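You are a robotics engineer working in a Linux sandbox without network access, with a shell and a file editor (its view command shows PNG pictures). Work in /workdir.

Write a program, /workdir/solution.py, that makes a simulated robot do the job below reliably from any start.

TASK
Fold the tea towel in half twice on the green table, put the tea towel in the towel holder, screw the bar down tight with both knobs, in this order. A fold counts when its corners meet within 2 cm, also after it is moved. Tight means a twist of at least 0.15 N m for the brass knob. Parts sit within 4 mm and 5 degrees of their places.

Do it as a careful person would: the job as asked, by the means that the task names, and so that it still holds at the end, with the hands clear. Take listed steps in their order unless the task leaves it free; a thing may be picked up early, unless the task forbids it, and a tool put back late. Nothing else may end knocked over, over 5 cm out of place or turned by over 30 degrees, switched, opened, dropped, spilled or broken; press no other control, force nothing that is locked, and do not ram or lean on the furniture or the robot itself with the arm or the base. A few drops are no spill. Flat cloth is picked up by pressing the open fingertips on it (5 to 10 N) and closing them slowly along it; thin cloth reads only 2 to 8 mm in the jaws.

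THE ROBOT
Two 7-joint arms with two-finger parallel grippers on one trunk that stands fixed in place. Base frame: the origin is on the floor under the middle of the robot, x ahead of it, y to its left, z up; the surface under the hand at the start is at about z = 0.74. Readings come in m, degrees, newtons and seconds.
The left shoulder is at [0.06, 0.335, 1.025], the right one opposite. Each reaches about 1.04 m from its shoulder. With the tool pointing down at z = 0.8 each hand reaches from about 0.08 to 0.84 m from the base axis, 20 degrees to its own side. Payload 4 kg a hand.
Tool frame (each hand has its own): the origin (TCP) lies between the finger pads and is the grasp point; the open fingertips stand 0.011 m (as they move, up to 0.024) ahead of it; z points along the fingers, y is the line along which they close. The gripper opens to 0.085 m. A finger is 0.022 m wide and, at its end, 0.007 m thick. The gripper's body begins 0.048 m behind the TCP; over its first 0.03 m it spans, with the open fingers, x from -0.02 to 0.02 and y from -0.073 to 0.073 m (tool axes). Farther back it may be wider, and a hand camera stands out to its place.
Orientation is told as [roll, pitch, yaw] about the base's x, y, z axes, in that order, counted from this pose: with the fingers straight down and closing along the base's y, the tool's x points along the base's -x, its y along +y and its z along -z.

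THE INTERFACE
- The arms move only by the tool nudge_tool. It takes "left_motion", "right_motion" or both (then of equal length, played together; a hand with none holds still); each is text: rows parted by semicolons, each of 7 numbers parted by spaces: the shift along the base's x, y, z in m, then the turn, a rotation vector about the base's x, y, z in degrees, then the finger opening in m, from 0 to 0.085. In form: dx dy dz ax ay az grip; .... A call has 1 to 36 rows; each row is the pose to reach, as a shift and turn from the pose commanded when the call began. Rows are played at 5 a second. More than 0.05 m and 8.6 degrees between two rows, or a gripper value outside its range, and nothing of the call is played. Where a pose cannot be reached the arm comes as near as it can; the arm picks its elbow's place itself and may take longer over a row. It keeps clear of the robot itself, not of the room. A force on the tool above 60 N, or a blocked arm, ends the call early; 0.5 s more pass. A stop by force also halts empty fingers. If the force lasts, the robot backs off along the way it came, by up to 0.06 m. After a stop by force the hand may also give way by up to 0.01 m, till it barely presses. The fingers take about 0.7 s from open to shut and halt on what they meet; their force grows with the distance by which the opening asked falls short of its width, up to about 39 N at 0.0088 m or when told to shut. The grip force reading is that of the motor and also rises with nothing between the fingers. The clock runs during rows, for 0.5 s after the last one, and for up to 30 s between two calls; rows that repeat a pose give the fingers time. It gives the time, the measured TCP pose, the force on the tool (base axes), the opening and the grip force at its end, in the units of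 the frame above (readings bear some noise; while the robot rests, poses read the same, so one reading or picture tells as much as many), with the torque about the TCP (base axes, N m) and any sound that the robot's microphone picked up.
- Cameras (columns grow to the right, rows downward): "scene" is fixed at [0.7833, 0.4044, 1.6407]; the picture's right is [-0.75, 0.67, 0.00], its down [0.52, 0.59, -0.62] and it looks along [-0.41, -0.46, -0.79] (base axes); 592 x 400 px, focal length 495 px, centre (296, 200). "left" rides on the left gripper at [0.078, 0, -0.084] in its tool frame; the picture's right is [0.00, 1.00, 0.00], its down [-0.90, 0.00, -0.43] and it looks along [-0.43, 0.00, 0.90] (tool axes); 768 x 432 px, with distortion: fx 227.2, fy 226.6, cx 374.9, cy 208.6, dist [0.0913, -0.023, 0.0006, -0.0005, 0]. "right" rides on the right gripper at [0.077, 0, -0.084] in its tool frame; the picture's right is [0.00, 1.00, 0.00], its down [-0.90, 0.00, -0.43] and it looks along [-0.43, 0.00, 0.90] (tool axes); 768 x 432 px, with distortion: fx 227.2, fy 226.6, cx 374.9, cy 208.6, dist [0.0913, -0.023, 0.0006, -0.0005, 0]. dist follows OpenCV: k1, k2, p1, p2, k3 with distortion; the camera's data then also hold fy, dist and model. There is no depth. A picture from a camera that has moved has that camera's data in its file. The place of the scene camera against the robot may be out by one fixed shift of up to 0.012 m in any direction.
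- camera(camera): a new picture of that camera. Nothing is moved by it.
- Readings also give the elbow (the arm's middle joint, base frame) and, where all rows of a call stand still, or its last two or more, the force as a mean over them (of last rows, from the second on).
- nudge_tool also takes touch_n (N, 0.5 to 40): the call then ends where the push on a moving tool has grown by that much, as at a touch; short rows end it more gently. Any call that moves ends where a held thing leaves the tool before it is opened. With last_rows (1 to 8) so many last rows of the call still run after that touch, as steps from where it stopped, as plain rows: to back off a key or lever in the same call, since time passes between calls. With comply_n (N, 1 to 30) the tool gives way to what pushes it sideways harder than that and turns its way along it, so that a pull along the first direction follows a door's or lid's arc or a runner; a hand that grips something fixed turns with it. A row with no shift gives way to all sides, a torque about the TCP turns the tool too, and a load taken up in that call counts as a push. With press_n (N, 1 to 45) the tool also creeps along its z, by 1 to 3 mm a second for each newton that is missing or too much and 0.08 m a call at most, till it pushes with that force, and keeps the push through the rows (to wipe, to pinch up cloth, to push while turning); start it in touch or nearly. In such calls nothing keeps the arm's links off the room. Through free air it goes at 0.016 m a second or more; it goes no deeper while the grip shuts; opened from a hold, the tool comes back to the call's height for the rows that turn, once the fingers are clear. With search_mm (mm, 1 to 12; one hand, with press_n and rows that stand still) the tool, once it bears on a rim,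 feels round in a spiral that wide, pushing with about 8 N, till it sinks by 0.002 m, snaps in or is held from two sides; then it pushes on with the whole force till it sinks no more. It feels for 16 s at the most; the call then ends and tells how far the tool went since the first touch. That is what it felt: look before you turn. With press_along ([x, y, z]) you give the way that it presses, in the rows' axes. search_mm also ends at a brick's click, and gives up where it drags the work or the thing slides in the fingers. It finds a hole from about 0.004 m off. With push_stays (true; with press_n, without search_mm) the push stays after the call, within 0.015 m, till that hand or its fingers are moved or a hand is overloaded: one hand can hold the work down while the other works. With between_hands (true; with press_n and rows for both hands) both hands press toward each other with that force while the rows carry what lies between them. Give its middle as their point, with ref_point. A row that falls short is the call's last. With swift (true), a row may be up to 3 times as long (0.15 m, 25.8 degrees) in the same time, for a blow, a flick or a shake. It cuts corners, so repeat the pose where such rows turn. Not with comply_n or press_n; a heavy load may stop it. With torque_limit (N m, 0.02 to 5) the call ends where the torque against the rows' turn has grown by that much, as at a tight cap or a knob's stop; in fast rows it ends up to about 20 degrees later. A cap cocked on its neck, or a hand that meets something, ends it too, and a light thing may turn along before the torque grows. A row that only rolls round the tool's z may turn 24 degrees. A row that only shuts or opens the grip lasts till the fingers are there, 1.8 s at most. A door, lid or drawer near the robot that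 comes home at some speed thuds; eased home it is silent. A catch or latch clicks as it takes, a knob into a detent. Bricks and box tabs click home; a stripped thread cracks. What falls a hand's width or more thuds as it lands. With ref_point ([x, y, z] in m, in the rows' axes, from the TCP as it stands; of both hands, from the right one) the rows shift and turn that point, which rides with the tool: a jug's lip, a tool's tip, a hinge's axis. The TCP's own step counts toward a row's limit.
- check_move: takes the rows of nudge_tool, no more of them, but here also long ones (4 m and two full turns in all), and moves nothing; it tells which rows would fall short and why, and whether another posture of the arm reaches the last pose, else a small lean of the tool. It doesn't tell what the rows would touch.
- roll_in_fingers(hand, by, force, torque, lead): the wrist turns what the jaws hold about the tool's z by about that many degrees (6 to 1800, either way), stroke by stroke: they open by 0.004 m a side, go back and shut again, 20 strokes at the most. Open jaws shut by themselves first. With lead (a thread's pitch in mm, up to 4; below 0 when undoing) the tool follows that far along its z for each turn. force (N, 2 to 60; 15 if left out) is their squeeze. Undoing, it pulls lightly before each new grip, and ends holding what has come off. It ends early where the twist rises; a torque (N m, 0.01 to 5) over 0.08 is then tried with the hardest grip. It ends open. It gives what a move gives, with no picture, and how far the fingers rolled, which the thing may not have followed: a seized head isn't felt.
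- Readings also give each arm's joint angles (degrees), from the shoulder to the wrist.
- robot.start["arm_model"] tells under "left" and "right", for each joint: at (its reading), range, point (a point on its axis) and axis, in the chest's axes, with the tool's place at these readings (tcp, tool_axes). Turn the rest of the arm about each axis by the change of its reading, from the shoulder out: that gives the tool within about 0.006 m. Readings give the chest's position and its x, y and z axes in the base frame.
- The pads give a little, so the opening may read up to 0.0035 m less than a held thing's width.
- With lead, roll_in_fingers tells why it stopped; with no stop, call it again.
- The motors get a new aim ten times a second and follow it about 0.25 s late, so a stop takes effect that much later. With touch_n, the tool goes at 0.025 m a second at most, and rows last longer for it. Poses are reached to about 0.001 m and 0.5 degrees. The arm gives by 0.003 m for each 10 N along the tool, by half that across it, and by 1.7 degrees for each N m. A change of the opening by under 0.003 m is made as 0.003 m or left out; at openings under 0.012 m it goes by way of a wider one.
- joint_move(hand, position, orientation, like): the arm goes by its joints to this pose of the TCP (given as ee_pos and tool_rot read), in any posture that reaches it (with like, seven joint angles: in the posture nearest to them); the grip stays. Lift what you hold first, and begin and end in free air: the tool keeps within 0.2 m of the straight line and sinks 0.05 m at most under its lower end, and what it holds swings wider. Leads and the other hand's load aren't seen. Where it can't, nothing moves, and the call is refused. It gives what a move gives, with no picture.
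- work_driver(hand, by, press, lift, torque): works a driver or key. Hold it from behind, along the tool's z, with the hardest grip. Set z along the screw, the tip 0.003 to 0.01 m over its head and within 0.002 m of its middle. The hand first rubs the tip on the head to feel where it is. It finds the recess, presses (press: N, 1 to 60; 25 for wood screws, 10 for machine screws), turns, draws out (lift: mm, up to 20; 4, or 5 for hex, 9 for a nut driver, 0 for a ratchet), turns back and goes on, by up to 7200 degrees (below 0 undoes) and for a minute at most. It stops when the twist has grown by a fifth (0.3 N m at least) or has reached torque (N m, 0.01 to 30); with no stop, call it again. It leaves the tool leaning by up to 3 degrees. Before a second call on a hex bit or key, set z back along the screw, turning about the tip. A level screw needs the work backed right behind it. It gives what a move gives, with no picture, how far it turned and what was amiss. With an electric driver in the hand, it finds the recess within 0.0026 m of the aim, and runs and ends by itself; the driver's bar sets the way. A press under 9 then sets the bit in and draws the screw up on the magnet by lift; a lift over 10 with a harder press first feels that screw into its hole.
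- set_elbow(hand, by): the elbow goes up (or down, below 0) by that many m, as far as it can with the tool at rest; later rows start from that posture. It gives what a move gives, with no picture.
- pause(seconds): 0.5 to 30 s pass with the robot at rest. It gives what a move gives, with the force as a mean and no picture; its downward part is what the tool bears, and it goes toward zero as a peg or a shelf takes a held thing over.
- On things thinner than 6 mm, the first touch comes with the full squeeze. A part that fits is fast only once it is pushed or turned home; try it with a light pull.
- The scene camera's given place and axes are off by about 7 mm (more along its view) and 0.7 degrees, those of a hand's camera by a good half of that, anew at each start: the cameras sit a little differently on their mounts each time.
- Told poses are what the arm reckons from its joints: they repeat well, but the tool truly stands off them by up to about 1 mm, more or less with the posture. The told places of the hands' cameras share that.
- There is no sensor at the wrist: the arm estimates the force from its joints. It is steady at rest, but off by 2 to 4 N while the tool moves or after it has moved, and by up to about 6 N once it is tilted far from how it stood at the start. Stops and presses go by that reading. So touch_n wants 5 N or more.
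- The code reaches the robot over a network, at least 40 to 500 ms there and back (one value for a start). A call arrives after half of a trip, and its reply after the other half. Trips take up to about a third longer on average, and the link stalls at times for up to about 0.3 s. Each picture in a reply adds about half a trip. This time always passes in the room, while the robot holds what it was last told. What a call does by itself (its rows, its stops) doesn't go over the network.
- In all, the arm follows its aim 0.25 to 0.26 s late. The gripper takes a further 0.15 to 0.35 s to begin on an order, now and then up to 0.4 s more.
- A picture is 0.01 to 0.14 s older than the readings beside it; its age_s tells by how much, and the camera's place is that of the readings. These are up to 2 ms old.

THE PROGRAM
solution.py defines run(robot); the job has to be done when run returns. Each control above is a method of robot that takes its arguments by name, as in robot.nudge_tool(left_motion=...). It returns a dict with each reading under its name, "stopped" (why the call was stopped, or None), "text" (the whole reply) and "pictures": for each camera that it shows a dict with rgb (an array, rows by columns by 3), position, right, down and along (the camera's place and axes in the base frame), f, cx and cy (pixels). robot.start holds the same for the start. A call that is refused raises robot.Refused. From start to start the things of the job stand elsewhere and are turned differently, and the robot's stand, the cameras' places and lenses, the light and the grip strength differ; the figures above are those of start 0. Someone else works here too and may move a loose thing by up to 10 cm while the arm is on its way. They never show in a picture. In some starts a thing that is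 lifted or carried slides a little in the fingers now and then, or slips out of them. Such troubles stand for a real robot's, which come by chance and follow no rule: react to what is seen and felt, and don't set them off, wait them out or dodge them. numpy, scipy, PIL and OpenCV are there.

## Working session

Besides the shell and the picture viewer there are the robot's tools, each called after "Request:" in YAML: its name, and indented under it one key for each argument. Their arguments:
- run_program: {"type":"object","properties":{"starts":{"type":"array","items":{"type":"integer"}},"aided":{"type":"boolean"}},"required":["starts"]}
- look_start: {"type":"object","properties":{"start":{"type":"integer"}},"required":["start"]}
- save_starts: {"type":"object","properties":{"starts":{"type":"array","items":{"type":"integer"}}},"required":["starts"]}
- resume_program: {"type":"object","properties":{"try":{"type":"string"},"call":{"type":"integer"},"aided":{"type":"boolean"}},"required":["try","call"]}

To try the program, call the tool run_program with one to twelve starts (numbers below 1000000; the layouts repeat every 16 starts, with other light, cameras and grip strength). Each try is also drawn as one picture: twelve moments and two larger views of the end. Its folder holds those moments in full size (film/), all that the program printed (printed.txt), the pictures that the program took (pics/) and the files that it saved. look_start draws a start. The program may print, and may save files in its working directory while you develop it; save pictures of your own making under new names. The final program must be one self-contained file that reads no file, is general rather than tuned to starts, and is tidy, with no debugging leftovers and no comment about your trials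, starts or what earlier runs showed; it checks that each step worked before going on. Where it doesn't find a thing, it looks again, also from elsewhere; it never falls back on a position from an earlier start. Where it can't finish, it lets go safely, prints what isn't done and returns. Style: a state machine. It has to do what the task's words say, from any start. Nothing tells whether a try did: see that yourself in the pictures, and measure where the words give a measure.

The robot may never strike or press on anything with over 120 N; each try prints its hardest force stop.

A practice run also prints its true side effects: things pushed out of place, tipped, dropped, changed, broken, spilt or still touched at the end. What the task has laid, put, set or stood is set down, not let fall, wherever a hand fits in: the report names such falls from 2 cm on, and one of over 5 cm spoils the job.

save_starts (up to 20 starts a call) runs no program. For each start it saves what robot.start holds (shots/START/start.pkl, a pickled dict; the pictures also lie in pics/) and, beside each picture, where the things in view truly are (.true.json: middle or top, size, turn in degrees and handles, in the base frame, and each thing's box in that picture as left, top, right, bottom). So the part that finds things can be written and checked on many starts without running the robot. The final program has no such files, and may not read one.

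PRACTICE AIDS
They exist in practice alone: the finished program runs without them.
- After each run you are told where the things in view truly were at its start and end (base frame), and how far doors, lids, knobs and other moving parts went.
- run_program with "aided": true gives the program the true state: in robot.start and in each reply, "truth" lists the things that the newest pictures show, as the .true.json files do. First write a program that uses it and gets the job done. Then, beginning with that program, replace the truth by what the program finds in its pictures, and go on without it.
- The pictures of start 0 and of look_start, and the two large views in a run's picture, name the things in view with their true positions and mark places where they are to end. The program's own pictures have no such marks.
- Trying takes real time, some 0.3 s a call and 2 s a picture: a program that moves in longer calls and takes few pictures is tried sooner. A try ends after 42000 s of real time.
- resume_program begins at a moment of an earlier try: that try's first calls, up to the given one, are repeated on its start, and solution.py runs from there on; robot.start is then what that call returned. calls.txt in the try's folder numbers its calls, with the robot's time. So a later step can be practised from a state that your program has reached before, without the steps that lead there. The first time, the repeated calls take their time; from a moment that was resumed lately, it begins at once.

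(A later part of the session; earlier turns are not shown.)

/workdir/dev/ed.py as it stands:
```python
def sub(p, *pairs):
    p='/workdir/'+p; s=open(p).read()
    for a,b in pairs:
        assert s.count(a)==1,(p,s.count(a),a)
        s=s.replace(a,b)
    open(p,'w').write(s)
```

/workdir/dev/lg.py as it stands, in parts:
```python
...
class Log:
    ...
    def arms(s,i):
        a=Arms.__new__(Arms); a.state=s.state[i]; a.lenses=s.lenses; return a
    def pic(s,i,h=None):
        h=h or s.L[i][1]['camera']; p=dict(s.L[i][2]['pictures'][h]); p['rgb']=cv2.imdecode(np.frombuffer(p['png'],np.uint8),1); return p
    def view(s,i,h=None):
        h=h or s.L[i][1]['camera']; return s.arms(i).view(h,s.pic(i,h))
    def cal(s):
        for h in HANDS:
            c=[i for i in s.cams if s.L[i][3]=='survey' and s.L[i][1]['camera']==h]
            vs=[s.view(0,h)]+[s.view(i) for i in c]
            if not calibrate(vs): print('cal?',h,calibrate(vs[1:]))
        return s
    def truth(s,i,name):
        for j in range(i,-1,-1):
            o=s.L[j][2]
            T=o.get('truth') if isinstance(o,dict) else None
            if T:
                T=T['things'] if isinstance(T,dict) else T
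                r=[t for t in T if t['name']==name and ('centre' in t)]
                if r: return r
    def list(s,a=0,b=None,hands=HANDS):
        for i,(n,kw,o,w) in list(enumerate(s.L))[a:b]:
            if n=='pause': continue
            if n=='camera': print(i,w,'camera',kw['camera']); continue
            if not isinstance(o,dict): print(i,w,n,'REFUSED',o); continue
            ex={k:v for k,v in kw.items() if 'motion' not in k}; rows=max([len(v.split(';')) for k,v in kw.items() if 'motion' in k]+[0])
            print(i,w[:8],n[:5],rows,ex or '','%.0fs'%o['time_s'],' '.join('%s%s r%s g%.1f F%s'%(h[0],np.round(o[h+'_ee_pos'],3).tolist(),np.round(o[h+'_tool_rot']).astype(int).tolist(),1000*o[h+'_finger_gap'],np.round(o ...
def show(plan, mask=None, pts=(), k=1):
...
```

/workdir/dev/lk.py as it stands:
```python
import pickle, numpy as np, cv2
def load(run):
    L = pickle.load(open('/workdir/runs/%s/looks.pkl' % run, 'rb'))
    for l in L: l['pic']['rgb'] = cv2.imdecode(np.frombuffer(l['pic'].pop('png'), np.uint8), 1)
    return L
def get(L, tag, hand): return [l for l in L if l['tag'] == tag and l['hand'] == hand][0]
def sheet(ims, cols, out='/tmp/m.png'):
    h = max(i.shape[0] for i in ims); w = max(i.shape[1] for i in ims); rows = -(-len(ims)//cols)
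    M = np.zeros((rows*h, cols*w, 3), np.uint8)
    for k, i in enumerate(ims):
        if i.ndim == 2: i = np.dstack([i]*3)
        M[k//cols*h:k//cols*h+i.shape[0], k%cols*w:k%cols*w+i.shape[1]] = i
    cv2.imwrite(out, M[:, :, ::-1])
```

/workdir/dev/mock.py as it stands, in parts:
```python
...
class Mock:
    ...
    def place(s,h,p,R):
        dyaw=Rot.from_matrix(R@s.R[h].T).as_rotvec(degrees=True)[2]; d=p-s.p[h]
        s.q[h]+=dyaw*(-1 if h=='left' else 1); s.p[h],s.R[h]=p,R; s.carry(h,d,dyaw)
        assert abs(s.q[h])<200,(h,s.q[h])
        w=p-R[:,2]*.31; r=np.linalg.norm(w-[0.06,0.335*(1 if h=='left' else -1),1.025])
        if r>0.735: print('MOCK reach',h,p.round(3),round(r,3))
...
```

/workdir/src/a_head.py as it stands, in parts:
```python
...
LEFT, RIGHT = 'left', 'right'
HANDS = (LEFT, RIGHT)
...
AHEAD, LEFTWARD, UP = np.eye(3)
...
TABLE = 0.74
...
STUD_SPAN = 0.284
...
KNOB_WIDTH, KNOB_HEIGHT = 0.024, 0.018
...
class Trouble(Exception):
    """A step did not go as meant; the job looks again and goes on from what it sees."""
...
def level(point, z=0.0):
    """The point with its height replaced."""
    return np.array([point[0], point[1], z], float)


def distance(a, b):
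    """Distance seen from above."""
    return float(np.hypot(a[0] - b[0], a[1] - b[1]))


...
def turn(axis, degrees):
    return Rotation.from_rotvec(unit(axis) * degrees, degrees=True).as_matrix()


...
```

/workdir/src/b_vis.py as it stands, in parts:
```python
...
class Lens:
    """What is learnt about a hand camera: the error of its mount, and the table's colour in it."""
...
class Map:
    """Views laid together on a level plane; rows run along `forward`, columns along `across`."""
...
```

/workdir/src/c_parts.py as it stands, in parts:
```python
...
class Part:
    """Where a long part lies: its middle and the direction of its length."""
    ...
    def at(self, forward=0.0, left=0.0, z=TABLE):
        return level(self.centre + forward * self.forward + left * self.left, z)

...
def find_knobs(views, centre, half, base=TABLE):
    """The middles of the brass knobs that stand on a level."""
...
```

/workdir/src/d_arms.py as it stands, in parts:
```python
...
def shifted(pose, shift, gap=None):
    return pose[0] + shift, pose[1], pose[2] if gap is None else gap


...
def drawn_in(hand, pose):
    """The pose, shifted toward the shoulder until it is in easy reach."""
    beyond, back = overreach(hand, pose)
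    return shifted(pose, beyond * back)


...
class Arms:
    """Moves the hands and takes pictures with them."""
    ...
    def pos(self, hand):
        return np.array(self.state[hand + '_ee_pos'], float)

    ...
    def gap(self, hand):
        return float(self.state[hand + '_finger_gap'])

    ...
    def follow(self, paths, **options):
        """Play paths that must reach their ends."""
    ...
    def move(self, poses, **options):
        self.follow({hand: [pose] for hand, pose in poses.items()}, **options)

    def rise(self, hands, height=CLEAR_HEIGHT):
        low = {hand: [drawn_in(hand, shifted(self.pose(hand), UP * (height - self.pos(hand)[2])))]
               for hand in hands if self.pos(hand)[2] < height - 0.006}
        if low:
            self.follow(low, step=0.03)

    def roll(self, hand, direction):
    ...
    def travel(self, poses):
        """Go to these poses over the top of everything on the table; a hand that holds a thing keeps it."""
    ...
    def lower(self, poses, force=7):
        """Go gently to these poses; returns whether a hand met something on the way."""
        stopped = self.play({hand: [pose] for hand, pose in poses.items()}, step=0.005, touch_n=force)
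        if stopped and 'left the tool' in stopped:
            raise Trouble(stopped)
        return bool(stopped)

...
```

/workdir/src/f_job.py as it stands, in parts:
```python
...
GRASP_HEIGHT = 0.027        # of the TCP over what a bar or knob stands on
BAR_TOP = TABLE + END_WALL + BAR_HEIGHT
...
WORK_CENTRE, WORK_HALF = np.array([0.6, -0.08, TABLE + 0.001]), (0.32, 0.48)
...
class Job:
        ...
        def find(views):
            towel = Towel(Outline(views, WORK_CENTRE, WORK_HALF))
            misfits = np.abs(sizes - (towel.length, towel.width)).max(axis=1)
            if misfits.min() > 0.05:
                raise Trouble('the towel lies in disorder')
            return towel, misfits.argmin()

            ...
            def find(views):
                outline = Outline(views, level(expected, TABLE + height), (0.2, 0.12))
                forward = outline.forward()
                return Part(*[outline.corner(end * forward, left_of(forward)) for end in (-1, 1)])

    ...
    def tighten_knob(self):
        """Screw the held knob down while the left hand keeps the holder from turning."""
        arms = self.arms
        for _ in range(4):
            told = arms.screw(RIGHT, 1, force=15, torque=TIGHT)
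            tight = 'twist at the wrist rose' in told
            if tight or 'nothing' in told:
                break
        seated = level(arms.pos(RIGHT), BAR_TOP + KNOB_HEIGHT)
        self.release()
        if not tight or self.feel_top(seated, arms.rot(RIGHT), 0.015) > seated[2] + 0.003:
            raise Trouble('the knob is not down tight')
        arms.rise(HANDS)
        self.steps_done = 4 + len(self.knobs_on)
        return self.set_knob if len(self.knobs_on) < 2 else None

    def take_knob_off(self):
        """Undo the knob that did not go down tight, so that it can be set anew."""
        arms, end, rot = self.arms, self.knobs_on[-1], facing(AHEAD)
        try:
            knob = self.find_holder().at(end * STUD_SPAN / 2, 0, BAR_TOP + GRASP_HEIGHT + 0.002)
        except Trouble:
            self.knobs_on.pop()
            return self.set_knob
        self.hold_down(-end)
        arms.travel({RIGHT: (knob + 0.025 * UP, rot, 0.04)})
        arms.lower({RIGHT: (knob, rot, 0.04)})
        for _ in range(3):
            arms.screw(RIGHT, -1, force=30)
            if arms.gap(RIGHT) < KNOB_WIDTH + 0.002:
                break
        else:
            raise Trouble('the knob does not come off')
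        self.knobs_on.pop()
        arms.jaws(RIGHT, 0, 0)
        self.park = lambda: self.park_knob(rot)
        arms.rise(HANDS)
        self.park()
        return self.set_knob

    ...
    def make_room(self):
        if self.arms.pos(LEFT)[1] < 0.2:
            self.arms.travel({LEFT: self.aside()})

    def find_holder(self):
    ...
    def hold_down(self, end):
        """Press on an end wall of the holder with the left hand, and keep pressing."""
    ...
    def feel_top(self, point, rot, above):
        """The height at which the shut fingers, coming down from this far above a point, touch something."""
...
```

```bash
cd /workdir; cat dev/wrap.py dev/x1.py dev/x2.py dev/lg.py dev/build.sh dev/pr.sh dev/ed.py; ls dev; ls
```

```text
# ================= development wrapper (not part of the final program)
import pickle, time, traceback, itertools
STATES = 'survey check_towel clear_way fold_once fold_twice stow check_stowed lay_bar set_knob tighten_knob take_knob_off'.split()
class Stop(BaseException): pass
def variant(robot):
    T = {(0.4372,0.1425,1.0709):0,(0.5267,0.1335,0.9947):1,(0.5184,0.1629,1.0357):2,(0.5128,0.1804,1.0087):3,(0.5354,0.092,1.008):4,(0.4545,0.0672,1.0749):5,(0.5368,0.0847,0.9867):6,(0.4517,0.0847,1.043):7,(0.4483,0.1018,1.0784):8,(0.44,0.1324,1.0466):9,(0.5344,0.0993,1.003):10,(0.5162,0.1693,1.0172):11,(0.4449,0.1135,1.0445):12,(0.4484,0.1034,1.0747):13,(0.4525,0.0786,1.0308):14}
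    return T[min(T, key=lambda k: np.linalg.norm(np.array(k)-robot.start['left_ee_pos']))]
class Proxy:
    def __init__(s, robot):
        s.r, s.Refused, s.start, s.log, s.truth, s.where, s.last = robot, robot.Refused, robot.start, [], {}, '', robot.start
        s.keep('start', {}, robot.start)
    def keep(s, name, kw, out):
        o = {k: v for k, v in out.items() if k not in ('pictures', 'arm_model')}
        o['pictures'] = {c: {**{k: v for k, v in p.items() if k != 'rgb'}, 'png': cv2.imencode('.png', p['rgb'], [cv2.IMWRITE_PNG_COMPRESSION, 1])[1].tobytes()} for c, p in (out.get('pictures') or {}).items() if c != 'scene'}
        s.log.append((name, kw, o, s.where))
        if 'time_s' in out: s.last = out
        T = out.get('truth')
        if T:
            T = T['things'] if isinstance(T, dict) else T
            for n in {t['name'] for t in T}: s.truth[n] = [t for t in T if t['name'] == n]
        for ln in out['text'].split('\n'):
            if not (ln.startswith(('left_', 'right_', 'time_s', 'chest')) or 'joints allow' in ln or name in ('start', 'camera', 'pause') or 'changed by as much' in ln):
                print('   NOTE', len(s.log) - 1, ln[:170])
    def __getattr__(s, name):
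        def call(**kw):
            try: out = getattr(s.r, name)(**kw)
            except s.Refused as e:
                s.log.append((name, kw, str(e), s.where)); raise
            s.keep(name, kw, out); return out
        return call
    def cloth(s, tag):
        if 'tea towel' in s.truth:
            t = s.truth['tea towel'][0]; c = np.array(t['own_corners'])
            print('   TRUE', tag, 'c1', c[1].tolist(), 'rel', (1000 * (c[[2, 3, 0]] - c[1])).round().astype(int).tolist(),
                  'max', round(1000 * max(np.linalg.norm(a - b) for a, b in itertools.combinations(c, 2))), 'top', t['top_z'])
    def parts(s):
        print('   PARTS', [(n[:8], t['centre'], t.get('yaw'), t.get('tilt')) for n in s.truth for t in s.truth[n] if 'centre' in t and ('towel holder' in n or 'bar' in n or 'knob' in n)])
def run(robot):
    P = Proxy(robot); t0 = time.time(); v = variant(robot)
    stop_at = setup(v, P)
    def wrap(f):
        def g(self):
            P.where = f.__name__
            print('>>', f.__name__, 'call', len(P.log) - 1, 't=%.0f real=%.0f' % (P.last['time_s'], time.time() - t0))
            if f.__name__ == stop_at: raise Stop
            try: return f(self)
            finally:
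                if f.__name__ in ('fold_once', 'fold_twice', 'stow', 'check_stowed', 'check_towel'): P.cloth(f.__name__)
                if f.__name__ in ('survey', 'check_stowed', 'lay_bar', 'set_knob', 'tighten_knob'): P.parts()
        g.__name__ = f.__name__; return g
    for n in STATES: setattr(Job, n, wrap(getattr(Job, n)))
    take = Pinch.take
    def take2(self, arms, edges, *a):
        try: take(self, arms, edges, *a)
        finally: print('   PINCH', {h: (edges[h][:2].round(4).tolist(), round(1000 * arms.gap(h), 1)) for h in edges})
    Pinch.take = take2
    for n in ('find_holder', 'find_bar', 'find_end', 'bar_in_hand', 'take_bar', 'feel_top', 'bar_is_on', 'find_loose_knobs', 'lift_edge', 'left_behind', 'take_knob'):
        def w(f):
            def g(self, *a, **k):
                r = f(self, *a, **k); np.set_printoptions(precision=4, suppress=True)
                print('   SAW', f.__name__, (r.centre, round(heading(r.forward), 2), round(r.span, 4)) if isinstance(r, Part) else r); return r
            return g
        setattr(Job, n, w(getattr(Job, n)))
    try: main(P)
    except Stop: pass
    except Exception: print(traceback.format_exc())
    finally: pickle.dump(P.log, open('log.pkl', 'wb'))
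    P.cloth('END'); print('END t=%.0f real=%.0f' % (P.last['time_s'], time.time() - t0))
    print('.' * 10 + ' ' * 2500)
def main(P): Job(P).run()
def setup(v, P): return None
def setup(v, P):
    global knob_lie
    depth = (0.046, 0.050, 0.054, 0.050)[v % 4]
    print('variant', v, depth)
    SECOND_DEPTH[LEFT] = 0.038 if v % 4 == 3 else depth
    Job.MOST_TROUBLES = 4
    fold = Job.fold_twice
    def fold_twice(self):
        try: return fold(self)
        finally: SECOND_DEPTH[LEFT] = depth
    Job.fold_twice = fold_twice
    lie, once = knob_lie, [v in (1, 4, 5, 6)]
    def knob_lie(view, knob):
        r = lie(view, knob); print('   LIE', r, [(t['centre'], t.get('tilt'), t.get('yaw')) for t in P.truth['brass knob'] if distance(t['centre'], knob) < .02])
        if once[0]: once[0] = False; return 'on its side', AHEAD
        return r
    room, first = Job.room_beside, [v in (0, 9)]
    def room_beside(self, ends):
        if first[0] and P.where == 'lay_bar': first[0] = False; return 0.0
        return room(self, ends)
    Job.room_beside = room_beside
    return 'tighten_knob'
def setup(v, P):
    global knob_lie
    print('variant', v)
    lie = knob_lie
    def knob_lie(view, knob):
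        r = lie(view, knob); print('   LIE', r[0], round(heading(r[1])), [(t['centre'], t.get('tilt'), t.get('yaw')) for t in P.truth['brass knob'] if distance(t['centre'], knob) < .02])
        return r
    def drop(job, place, rot):
        a = job.arms
        a.travel({RIGHT: (place, rot, 0.0)}); job.park = None
        a.jaws(RIGHT, .045, .045, .045, .045)
        raise Trouble('TEST DROP')
    take, left = Job.take_knob, {0: True, 1: True}
    def take_knob(self, *a):
        tilt = take(self, *a); n = len(self.knobs_on); H = self.holder; arms = self.arms
        if P.where == 'set_knob' and not tilt and left[n]:
            left[n] = False
            if n == 0:
                place = [arms.pos(RIGHT), H.at(.15, .05, .85), H.at(.06, .05, .85), H.at(.1, .004, .85)][v % 4]
                drop(self, place, facing(turn(UP, -45) @ AHEAD))
            d = turn(UP, [-80, -30, 20, 70][v % 4]) @ AHEAD
            arms.travel({RIGHT: (H.at(.2, .12, .85), facing(d), 0.0)})
            drop(self, H.at(.2, .12, .785), lean(facing(d), -d, 50 + 4 * (v % 3)))
        return tilt
    Job.take_knob = take_knob
    tb, once = Job.take_bar, [v % 3 > 0]
    def take_bar(self, *a):
        r = tb(self, *a); H = self.holder
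        if P.where == 'lay_bar' and once[0]:
            once[0] = False; self.make_room()
            if v % 3 == 1:
                self.arms.travel({RIGHT: (H.at(.03, .2, .85), facing(H.forward), 0.0)})
                drop(self, H.at(.03, .2, .785), lean(facing(H.forward), -H.left, 50))
            drop(self, H.at(.02, [.11, .07][v % 2], .85), facing(H.forward))
        return r
    Job.take_bar = take_bar
    tk, undo = Job.tighten_knob, [v % 3 == 0]
    def tighten_knob(self):
        r = tk(self)
        if undo[0]:
            undo[0] = False; self.steps_done -= 1; raise Trouble('TEST UNDO')
        return r
    Job.tighten_knob = tighten_knob
    return None
import sys, pickle; sys.path.insert(0,'/workdir/dev')
from lk import sheet
for f in ('a_head','b_vis','c_parts','d_arms','e_cloth','f_job'): exec(open('/workdir/src/%s.py'%f).read())
np.set_printoptions(precision=4,suppress=True,linewidth=200)
class Log:
    def __init__(s,run):
        s.L=pickle.load(open('/workdir/runs/%s/log.pkl'%run,'rb')); s.lenses={h:Lens() for h in HANDS}
        s.state=[]; st=None
        for n,kw,o,w in s.L:
            if isinstance(o,dict) and 'left_ee_pos' in o: st=o
            s.state.append(st)
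        s.cams=[i for i,l in enumerate(s.L) if l[0]=='camera']
    def arms(s,i):
        a=Arms.__new__(Arms); a.state=s.state[i]; a.lenses=s.lenses; return a
    def pic(s,i,h=None):
        h=h or s.L[i][1]['camera']; p=dict(s.L[i][2]['pictures'][h]); p['rgb']=cv2.imdecode(np.frombuffer(p['png'],np.uint8),1); return p
    def view(s,i,h=None):
        h=h or s.L[i][1]['camera']; return s.arms(i).view(h,s.pic(i,h))
    def cal(s):
        for h in HANDS:
            c=[i for i in s.cams if s.L[i][3]=='survey' and s.L[i][1]['camera']==h]
            vs=[s.view(0,h)]+[s.view(i) for i in c]
            if not calibrate(vs): print('cal?',h,calibrate(vs[1:]))
        return s
    def truth(s,i,name):
        for j in range(i,-1,-1):
            o=s.L[j][2]
            T=o.get('truth') if isinstance(o,dict) else None
            if T:
                T=T['things'] if isinstance(T,dict) else T
                r=[t for t in T if t['name']==name and ('centre' in t)]
                if r: return r
    def list(s,a=0,b=None,hands=HANDS):
        for i,(n,kw,o,w) in list(enumerate(s.L))[a:b]:
            if n=='pause': continue
            if n=='camera': print(i,w,'camera',kw['camera']); continue
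            if not isinstance(o,dict): print(i,w,n,'REFUSED',o); continue
            ex={k:v for k,v in kw.items() if 'motion' not in k}; rows=max([len(v.split(';')) for k,v in kw.items() if 'motion' in k]+[0])
            print(i,w[:8],n[:5],rows,ex or '','%.0fs'%o['time_s'],' '.join('%s%s r%s g%.1f F%s'%(h[0],np.round(o[h+'_ee_pos'],3).tolist(),np.round(o[h+'_tool_rot']).astype(int).tolist(),1000*o[h+'_finger_gap'],np.round(o[h+'_ft_force']).astype(int).tolist()) for h in hands if h+'_motion' in kw or n!='nudge_tool').replace(', ',','),(o['stopped'] or '')[:60])
def show(plan, mask=None, pts=(), k=1):
    G=np.exp(plan.light)*130; im=np.dstack([G*np.exp(plan.red-.1),G,G*np.exp(plan.blue-.05)])*plan.seen[...,None]
    im=np.clip(im,0,255).astype(np.uint8)
    if mask is not None: im[mask&~ndimage.binary_erosion(mask)]=(0,0,255)
    im=cv2.resize(im,None,fx=k,fy=k,interpolation=cv2.INTER_NEAREST)
    for i,p in enumerate(pts):
        c=(plan.cells(np.array(p))+.5)*k; cv2.drawMarker(im,(int(c[1]),int(c[0])),[(255,255,0),(0,255,255),(255,0,255),(0,255,0)][i%4],0,7)
    return im[::-1,::-1]
#!/bin/bash
# build.sh            -> clean program;   build.sh x1.py -> program + wrapper + experiment
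cd /workdir
if [ -z "$1" ]; then cat src/[a-f]_*.py > solution.py; else cat src/[a-f]_*.py dev/wrap.py dev/$1 > solution.py; fi
python3 -c "import ast;ast.parse(open('/workdir/solution.py').read())" && wc -l solution.py
#!/bin/bash
# pr.sh run starts...
r=$1; shift
for s in "$@"; do echo "== $s"; grep -v 'PARTS\|SAW lift_edge\|SAW find_end\|SAW find_holder\|^>> clear_way\|^>> check\|^>> survey\|^>> fold\|^>> stow\|^variant\|TRUE END\|TRUE check_towel\|^\.\.\.\|After step 1 the [a-z]* corners are . mm' /workdir/runs/${r}_start$s/printed.txt | sed 's/np.float64//g; s/, /,/g' | cut -c1-160 ; done
def sub(p, *pairs):
    p='/workdir/'+p; s=open(p).read()
    for a,b in pairs:
        assert s.count(a)==1,(p,s.count(a),a)
        s=s.replace(a,b)
    open(p,'w').write(s)
base.py
build.sh
buildr.sh
c1.py
c2.py
c3.py
c4.py
cases.py
crop.py
cs.sh
e1.py
e10.py
e11.py
e12.py
e13.py
e2.py
e3.py
e4.py
e5.py
e6.py
e7.py
e8.py
e9.py
ed.py
gp.py
ik.py
lg.py
lk.py
mkcases.py
mktex.py
mock.py
mock2.py
mont.py
nth.sh
off.py
p1.py
p2.py
p3.py
p4.py
p5.py
ph.py
pr.sh
r1.py
r2.py
rep.py
rs.py
see0.py
st.py
t1.py
t2.py
t3.py
t4.py
t5.py
t6.py
tex.npy
v.sh
wrap.py
x0.py
x1.py
x2.py
__pycache__
dev
pics
runs
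shots
solution.py
src
start0
summ.py
```

```bash
cd /workdir; grep -h "SAW feel_top" runs/024_start*/printed.txt | awk '{printf "%.4f\n",$3}' | sort | uniq -c | head -50; ls runs | grep 024; dev/pr.sh 024 13 33 | cut -c1-170 | tail -90
```

```text
      1 0.7514
      2 0.7615
      1 0.7616
      2 0.7617
      1 0.7618
      1 0.7620
      2 0.7623
      1 0.7935
      1 0.7936
      3 0.7938
      1 0.7939
      1 0.7940
      2 0.7941
      1 0.7942
      1 0.7943
      2 0.8115
      1 0.8116
      2 0.8117
      3 0.8118
      1 0.8119
      2 0.8120
      2 0.8121
      2 0.8123
      1 0.8124
024_start12
024_start13
024_start14
024_start15
024_start32
024_start33
024_start34
024_start35
024_start36
024_start37
024_start38
024_start39
After step 3 the left corners are 9 mm apart.
   TRUE check_stowed c1 [0.613,-0.178,0.749] rel [[1,1,2],[4,2,5],[4,-5,6]] max 9 top 0.768
>> lay_bar call 136 t=258 real=1847
   SAW find_bar (array([[ 0.3751,-0.1113, 0.756 ],
       [ 0.6582,-0.1248, 0.756 ]]),True)
lay_bar: TEST DROP
>> lay_bar call 168 t=318 real=2030
   SAW feel_top 0.7615000731081065
   SAW find_bar (array([[ 0.402 , 0.0015, 0.7615],
       [ 0.6856,-0.0134, 0.7615]]),False)
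   SAW take_bar [0. 0. 0.]
>> lay_bar call 216 t=386 real=2237
   SAW feel_top 0.7616003655396417
   SAW find_bar (array([[ 0.4   ,-0.033 , 0.7616],
       [ 0.684 ,-0.033 , 0.7616]]),False)
   SAW take_bar [0. 0. 0.]
>> lay_bar call 261 t=454 real=2422
   SAW feel_top 0.761700036554081
   SAW find_bar (array([[ 0.404 ,-0.031 , 0.7617],
       [ 0.688 ,-0.031 , 0.7617]]),False)
   SAW take_bar [0. 0. 0.]
>> lay_bar call 309 t=522 real=2649
   SAW feel_top 0.7618001827700714
   SAW find_bar (array([[ 0.402 ,-0.031 , 0.7618],
       [ 0.686 ,-0.031 , 0.7618]]),False)
   SAW take_bar [0. 0. 0.]
>> lay_bar call 354 t=586 real=2839
   SAW find_bar (array([[ 0.4043,-0.0556, 0.756 ],
       [ 0.6883,-0.056 , 0.756 ]]),True)
   SAW take_bar [0.001  0.0021 0.    ]
   SAW bar_in_hand {'slide': (0.0),'drop': (-0.0),'rise': (-0.0)}
   NOTE 389 the right tool went since the first touch: [-0.0028,0.0008,-0.007]
   NOTE 389 stopped in row 7 (right hand): it sank and bears again,or is held from two sides; the commanded pose is now the measured one
   SAW feel_top 0.7936001827700714
>> set_knob call 395 t=654 real=3072
   SAW bar_is_on True
   SAW find_loose_knobs (array([ 0.743 ,-0.1564, 0.749 ]),[array([ 0.7133,-0.2488, 0.749 ])])
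   LIE 0 0 [([0.743,-0.156,0.749],0,117.0)]
set_knob: TEST DROP
>> set_knob call 432 t=713 real=3282
   SAW bar_is_on True
   SAW find_loose_knobs (array([ 0.733 ,-0.1958, 0.749 ]),[array([ 0.7131,-0.2489, 0.749 ])])
   LIE 90 120 [([0.734,-0.196,0.751],90,-147.0)]
   SAW take_knob 90
>> set_knob call 470 t=780 real=3506
   SAW bar_is_on True
   SAW find_loose_knobs (array([ 0.7131,-0.249 , 0.749 ]),[])
   LIE 0 0 [([0.714,-0.248,0.749],0,73.0)]
   SAW take_knob 0
>> tighten_knob call 510 t=842 real=3775
   NOTE 511 fingers rolled: 850.0
   NOTE 511 strokes: 6
   NOTE 512 fingers rolled: 900.0
   NOTE 512 strokes: 6
   NOTE 513 fingers rolled: 399.0
   NOTE 513 strokes: 5
   NOTE 513 stopped: the twist at the wrist rose to the torque asked for
   SAW feel_top 0.8115019007662299
>> set_knob call 519 t=1033 real=4855
   SAW bar_is_on True
set_knob: a knob cannot be found
>> set_knob call 550 t=1071 real=4981
   SAW bar_is_on True
set_knob: a knob cannot be found
>> set_knob call 578 t=1101 real=5077
   SAW bar_is_on True
set_knob: a knob cannot be found
>> set_knob call 612 t=1135 real=5193
   SAW bar_is_on True
set_knob: a knob cannot be found
>> set_knob call 643 t=1166 real=5313
   SAW bar_is_on True
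set_knob: a knob cannot be found
>> set_knob call 671 t=1198 real=5432
   SAW bar_is_on True
set_knob: a knob cannot be found
>> set_knob call 702 t=1229 real=5540
   SAW bar_is_on True
set_knob: a knob cannot be found
>> set_knob call 730 t=1257 real=5635
   SAW bar_is_on True
set_knob: a knob cannot be found
>> set_knob call 761 t=1291 real=5747
   SAW bar_is_on True
set_knob: a knob cannot be found
>> set_knob call 792 t=1323 real=5865
   SAW bar_is_on True
set_knob: a knob cannot be found
Not done: tighten the second knob
END t=1365 real=6008
```

```bash
cd /workdir; cat > /tmp/e.py <<'E'
exec(open('/workdir/dev/ed.py').read())
sub('src/d_arms.py',("""        low = {hand: [drawn_in(hand, shifted(self.pose(hand), UP * (height - self.pos(hand)[2])))]
               for hand in hands if self.pos(hand)[2] < height - 0.006}
        if low:
            self.follow(low, step=0.03)
""","""        \"\"\"Lift these hands straight up; one that was pressing gets only part of the way at first.\"\"\"
        for go in (self.play, self.follow):
            low = {hand: [drawn_in(hand, shifted(self.pose(hand), UP * (height - self.pos(hand)[2])))]
                   for hand in hands if self.pos(hand)[2] < height - 0.006}
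            stopped = low and go(low, step=0.03)
            if stopped:
                raise Trouble(stopped)
"""))
sub('src/f_job.py',("""        arms.rise(HANDS)
        self.steps_done = 4 + len(self.knobs_on)
""","""        self.steps_done = 4 + len(self.knobs_on)
"""),
("""        try:
            knob = self.find_holder().at(end * STUD_SPAN / 2, 0, BAR_TOP + GRASP_HEIGHT + 0.002)
        except Trouble:
            self.knobs_on.pop()
            return self.set_knob
        self.hold_down(-end)
        arms.travel({RIGHT: (knob + 0.025 * UP, rot, 0.04)})
        arms.lower({RIGHT: (knob, rot, 0.04)})
""","""        seated = self.holder.at(end * STUD_SPAN / 2, 0, BAR_TOP + KNOB_HEIGHT)
        self.make_room()
        top = self.feel_top(seated, rot, 0.03)
        if top < seated[2] - 0.003:
            self.knobs_on.pop()
            return self.set_knob
        pose = level(seated, top - KNOB_HEIGHT + GRASP_HEIGHT), rot, 0.04
        arms.move({RIGHT: shifted(pose, 0.03 * UP)})
        self.hold_down(-end)
        arms.lower({RIGHT: pose})
"""))
E
python3 /tmp/e.py; dev/pr.sh 024 13 | grep -n -A40 ">> set_knob" | cut -c1-170 | head -60; grep PARTS runs/024_start33/printed.txt | tail -1; grep PARTS runs/024_start13/printed.txt | tail -1
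```

```text
28:>> set_knob call 223 t=432 real=2440
29-   SAW bar_is_on True
30-   SAW find_loose_knobs (array([ 0.7593,-0.1363, 0.749 ]),[array([ 0.7043,-0.2058, 0.749 ])])
31-   LIE 0 0 [([0.758,-0.139,0.749],0,71.0)]
32-set_knob: the knob has moved
33:>> set_knob call 254 t=478 real=2603
34-   SAW bar_is_on True
35-   SAW find_loose_knobs (array([ 0.7208,-0.1019, 0.749 ]),[array([ 0.7043,-0.2058, 0.749 ])])
36-   LIE 0 0 [([0.72,-0.104,0.749],0,69.0)]
37-set_knob: TEST DROP
38:>> set_knob call 289 t=532 real=2771
39-   SAW bar_is_on True
40-   SAW find_loose_knobs (array([ 0.6891,-0.2207, 0.749 ]),[])
41-   LIE 60 -50 [([0.688,-0.224,0.751],90,40.0)]
42-set_knob: the knob has moved
43:>> set_knob call 327 t=582 real=2919
44-   SAW bar_is_on True
45-set_knob: a knob cannot be found
46:>> set_knob call 356 t=618 real=3020
47-   SAW bar_is_on True
48-set_knob: a knob cannot be found
49:>> set_knob call 384 t=649 real=3117
50-   SAW bar_is_on True
51-set_knob: a knob cannot be found
52:>> set_knob call 412 t=682 real=3223
53-   SAW bar_is_on True
54-set_knob: a knob cannot be found
55:>> set_knob call 440 t=713 real=3321
56-   SAW bar_is_on True
57-set_knob: a knob cannot be found
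58:>> set_knob call 468 t=745 real=3428
59-   SAW bar_is_on True
60-set_knob: a knob cannot be found
61:>> set_knob call 496 t=776 real=3537
62-   SAW bar_is_on True
63-   SAW find_loose_knobs (array([ 0.7057,-0.2068, 0.749 ]),[array([ 0.6881,-0.2233, 0.749 ])])
64-   LIE 0 0 [([0.706,-0.207,0.749],0,121.0)]
65-   SAW take_knob 0
66->> tighten_knob call 542 t=844 real=3809
67-   NOTE 543 fingers rolled: 850.0
68-   NOTE 543 strokes: 6
69-   NOTE 544 fingers rolled: 900.0
70-   NOTE 544 strokes: 6
71-   NOTE 545 fingers rolled: 424.0
72-   NOTE 545 strokes: 5
73-   NOTE 545 stopped: the twist at the wrist rose to the torque asked for
74-   SAW feel_top 0.8123061773762553
75:>> set_knob call 551 t=1037 real=4744
76-   SAW bar_is_on True
77-   SAW find_loose_knobs (array([ 0.6875,-0.2215, 0.749 ]),[])
78-   LIE 60 -50 [([0.687,-0.224,0.751],90,43.0)]
79-   SAW take_knob 60
80:>> set_knob call 589 t=1099 real=4929
81-   SAW bar_is_on True
82-   SAW find_loose_knobs (array([ 0.6265,-0.0734, 0.749 ]),[])
83-   LIE 60 -80 [([0.627,-0.075,0.752],60,30.0)]
84-   SAW take_knob 60
85-   NOTE 621 stopped (right hand): the held thing left the tool; the commanded pose is now the measured one
86:>> set_knob call 627 t=1165 real=5129
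87-   SAW bar_is_on True
   PARTS [('brass kn', [0.622, -0.076, 0.749], 126.0, 0), ('brass kn', [0.373, -0.265, 0.803], -23.0, 0), ('holder b', [0.514, -0.265, 0.786], 180.0, 0), ('towel ho', [0.515, -0.265, 0.772], 180.0, 0)]
   PARTS [('holder b', [0.515, -0.266, 0.786], 180.0, 0), ('towel ho', [0.515, -0.265, 0.772], 180.0, 0), ('brass kn', [0.62, -0.143, 0.751], -81.0, 90), ('brass kn', [0.373, -0.265, 0.803], -2.0, 0)]
```

```bash
cd /workdir; cat > /tmp/a.py <<'E'
exec(open('/workdir/dev/lg.py').read())
ims=[]
for run in ('024_start13','024_start33'):
    g=Log(run)
    c=[i for i in g.cams if g.L[i][3]=='set_knob']
    print(run,c[-14:], [(t['centre'],t.get('tilt')) for t in g.truth(c[-1],'brass knob')])
    for i in c[-5:-1:2]:
        ims.append(g.pic(i)['rgb'])
sheet(ims,2)
E
python3 /tmp/a.py
```

```text
024_start13 [643, 646, 649, 652, 655, 659, 662, 665, 668, 671, 674, 677, 680, 683] [([0.62, -0.143, 0.751], 90), ([0.373, -0.265, 0.803], 0)]
024_start33 [782, 785, 788, 791, 795, 798, 801, 804, 807, 810, 813, 816, 819, 822] [([0.622, -0.076, 0.749], 0), ([0.373, -0.265, 0.803], 0)]
```

View /tmp/m.png

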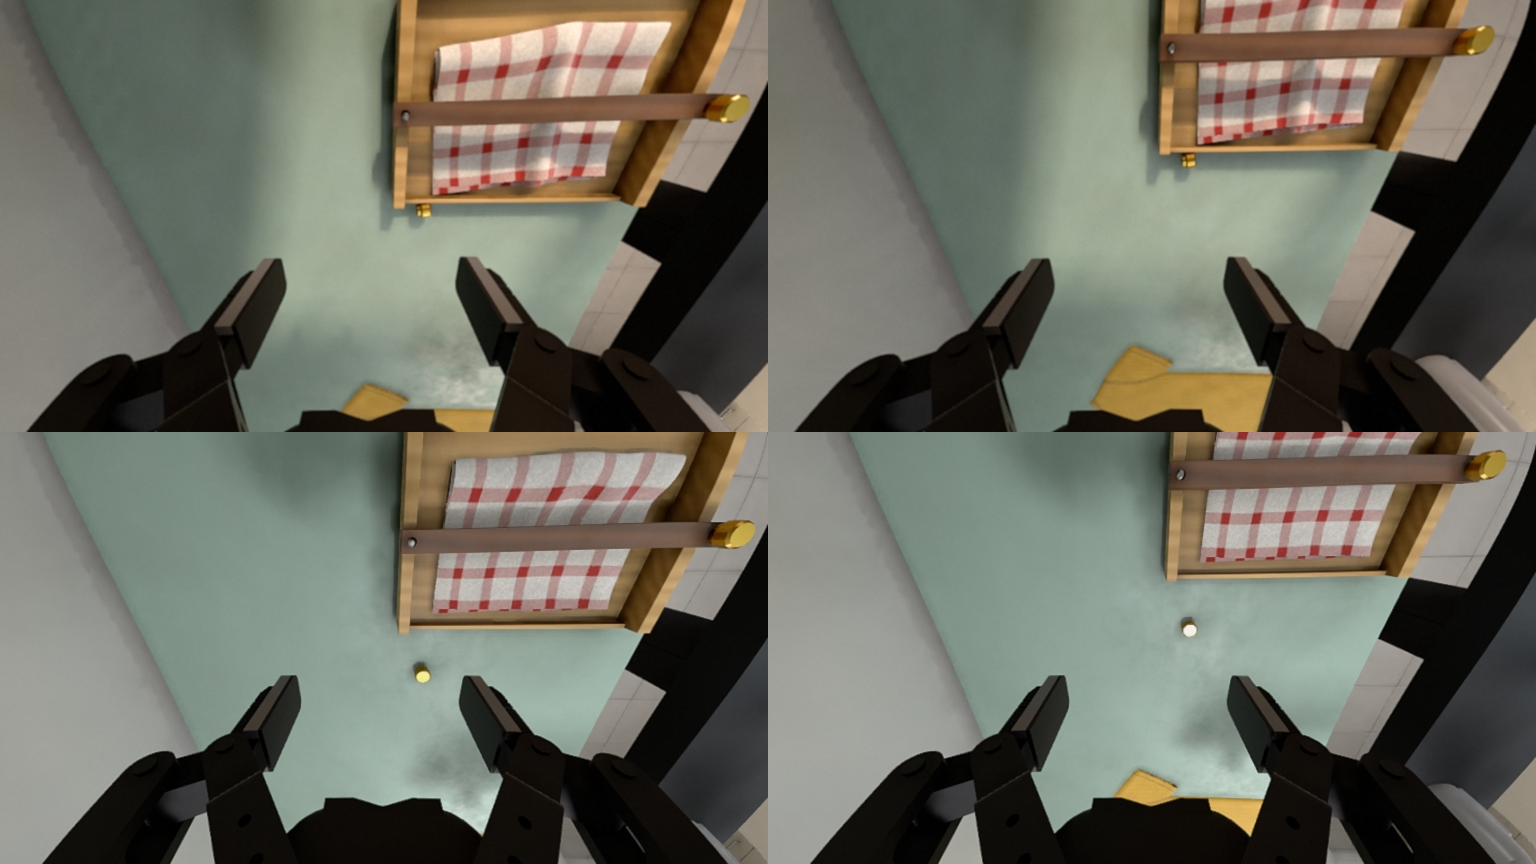

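```bash
cd /workdir; ls runs | sed 's/_start.*//' | sort | uniq -c | tail -12; cat > dev/kset.py <<'E'
exec(open('/workdir/dev/lg.py').read())
import os,glob
out=[]
for d in sorted(glob.glob('/workdir/runs/02[2-4]_start*')):
    run=os.path.basename(d)
    if not os.path.exists(d+'/log.pkl'): continue
    g=Log(run)
    c=[i for i in g.cams if g.L[i][3] in('set_knob',) and g.L[i][1]['camera']=='right']
    if not c: continue
    try: g.cal()
    except Exception as e: print(run,'cal',e); continue
    seen=set()
    for i in c:
        a=g.arms(i); T=g.truth(i,'brass knob'); H=g.truth(i,'towel holder')
        if a.gap(RIGHT)<0.06 or not T or not H: continue
        key=(tuple(np.round(a.pos(RIGHT),2)),str([t['centre'] for t in T]))
        if key in seen: continue
        seen.add(key)
        v=g.view(i)
        out.append(dict(run=run,i=i,png=g.L[i][2]['pictures']['right'],state={k:x for k,x in g.state[i].items() if k.startswith(('left_','right_'))},lens=(g.lenses[RIGHT].error,g.lenses[RIGHT].table),knobs=[(t['centre'],t.get('tilt'),t.get('yaw')) for t in T],holder=(H[0]['centre'],H[0].get('yaw'))))
    print(run,len(out))
pickle.dump(out,open('/workdir/dev/kset.pkl','wb'))
E
python3 dev/kset.py
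```

```text
     12 013
     12 014
     12 015
      1 016
     12 017
      1 018
     12 019
      1 020
      1 021
      1 022
     12 023
     12 024
023_start0 7
023_start1 28
023_start10 35
023_start11 42
023_start2 49
023_start3 71
023_start4 85
023_start5 112
023_start6 126
023_start7 133
023_start8 140
023_start9 147
024_start12 161
024_start13 217
024_start14 275
024_start15 338
024_start33 374
024_start34 388
024_start35 415
cal? right True
024_start36 488
024_start37 539
024_start38 593
024_start39 636
```

```bash
cd /workdir; cat > dev/kev.py <<'E'
exec(open('/workdir/dev/lg.py').read())
import sys
S=pickle.load(open('/workdir/dev/kset.pkl','rb'))
def load(s):
    a=Arms.__new__(Arms); a.state=s['state']; l=Lens(); l.error,l.table=s['lens']; a.lenses={RIGHT:l}
    p=dict(s['png']); p['rgb']=cv2.imdecode(np.frombuffer(p['png'],np.uint8),1)
    c=level(s['holder'][0]); f=turn(UP,s['holder'][1]-180)@AHEAD
    if f[0]<0: f=-f
    return a.view(RIGHT,p),Part(c-f*.142,c+f*.142),p['rgb']
def evaluate(find,sel=slice(None),verbose=True):
    hit=0; miss=[]; false=[]; errs=[]
    for n,s in list(enumerate(S))[sel]:
        v,H,rgb=load(s); found=find(v,H); used=set()
        for c,tilt,yaw in s['knobs']:
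            c=np.array(c); proj=v.place+(c-v.place)*(v.place[2]-TABLE-.009)/(v.place[2]-c[2])
            d=[distance(k,proj) for k in found]
            if d and min(d)<.012:
                used.add(int(np.argmin(d)))
                if c[2]<.775: hit+=1; errs.append((min(d),distance(v.place,c),n))
            elif c[2]<.775:
                pl=Map([v],c,(.018,.018),step=.003)
                if pl.seen.all() and distance(v.place,c)<.8*(v.place[2]-TABLE): miss.append((n,c))
        false+=[(n,k) for j,k in enumerate(found) if j not in used]
    e=np.array(errs); near=e[e[:,1]<.02]
    print('hit',hit,'miss',len(miss),'false',len(false),'err all',np.percentile(e[:,0],[50,90,100]).round(4),'near',np.percentile(near[:,0],[50,90,100]).round(4))
    if verbose:
        print('miss',[(n,S[n]['run'][4:],c.round(3).tolist()) for n,c in miss]); print('false',[(n,S[n]['run'][4:],k[:2].round(3).tolist()) for n,k in false])
    return miss,false,e
def crops(items,k=3,half=.04):
    ims=[]
    for n,c in items:
        v,H,rgb=load(S[n]); ims.append(show(Map([v],level(c,TABLE+.009),(half,half)),None,[],k))
        ims[-1]=np.ascontiguousarray(ims[-1]); cv2.putText(ims[-1],str(n),(3,14),0,.5,(255,255,255),1)
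    return ims
E
cat > /tmp/a.py <<'E'
exec(open('/workdir/dev/kev.py').read())
miss,false,e=evaluate(lambda v,H: find_knobs([v],WORK_CENTRE,WORK_HALF))
sheet(crops(miss+false,2)[:72],9)
E
time python3 /tmp/a.py | cut -c1-1500
```

```text
hit 663 miss 59 false 1 err all [0.0014 0.0029 0.0077] near [0.0012 0.002  0.0028]
miss [(68, 'start3', [0.626, -0.077, 0.751]), (82, 'start4', [0.621, -0.079, 0.751]), (109, 'start5', [0.624, -0.076, 0.751]), (154, 'start12', [0.677, -0.289, 0.751]), (156, 'start12', [0.677, -0.289, 0.751]), (157, 'start12', [0.677, -0.289, 0.751]), (175, 'start13', [0.688, -0.224, 0.751]), (175, 'start13', [0.706, -0.207, 0.749]), (177, 'start13', [0.688, -0.224, 0.751]), (177, 'start13', [0.706, -0.207, 0.749]), (178, 'start13', [0.688, -0.224, 0.751]), (179, 'start13', [0.688, -0.224, 0.751]), (179, 'start13', [0.706, -0.207, 0.749]), (180, 'start13', [0.688, -0.224, 0.751]), (180, 'start13', [0.706, -0.207, 0.749]), (181, 'start13', [0.688, -0.224, 0.751]), (181, 'start13', [0.706, -0.207, 0.749]), (182, 'start13', [0.706, -0.207, 0.749]), (186, 'start13', [0.688, -0.224, 0.751]), (186, 'start13', [0.706, -0.207, 0.749]), (187, 'start13', [0.688, -0.224, 0.751]), (187, 'start13', [0.706, -0.207, 0.749]), (188, 'start13', [0.688, -0.224, 0.751]), (189, 'start13', [0.688, -0.224, 0.751]), (189, 'start13', [0.706, -0.207, 0.749]), (208, 'start13', [0.62, -0.143, 0.751]), (210, 'start13', [0.62, -0.143, 0.751]), (211, 'start13', [0.62, -0.143, 0.751]), (212, 'start13', [0.62, -0.143, 0.751]), (213, 'start13', [0.62, -0.143, 0.751]), (214, 'start13', [0.62, -0.143, 0.751]), (215, 'start13', [0.62, -0.143, 0.751]), (256, 'start14', [0.619, -0.075, 0.749]), (271, 'start14', [0.622, -0.073, 0.749]), (282, 'start15', [0.691, -0.258, 0.749]), (285, 'start15',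 [0.691, -0.258, 0.7
false [(442, 'start36', [0.587, -0.161])]
real	2m8.378s
user	2m0.284s
sys	0m12.214s
```

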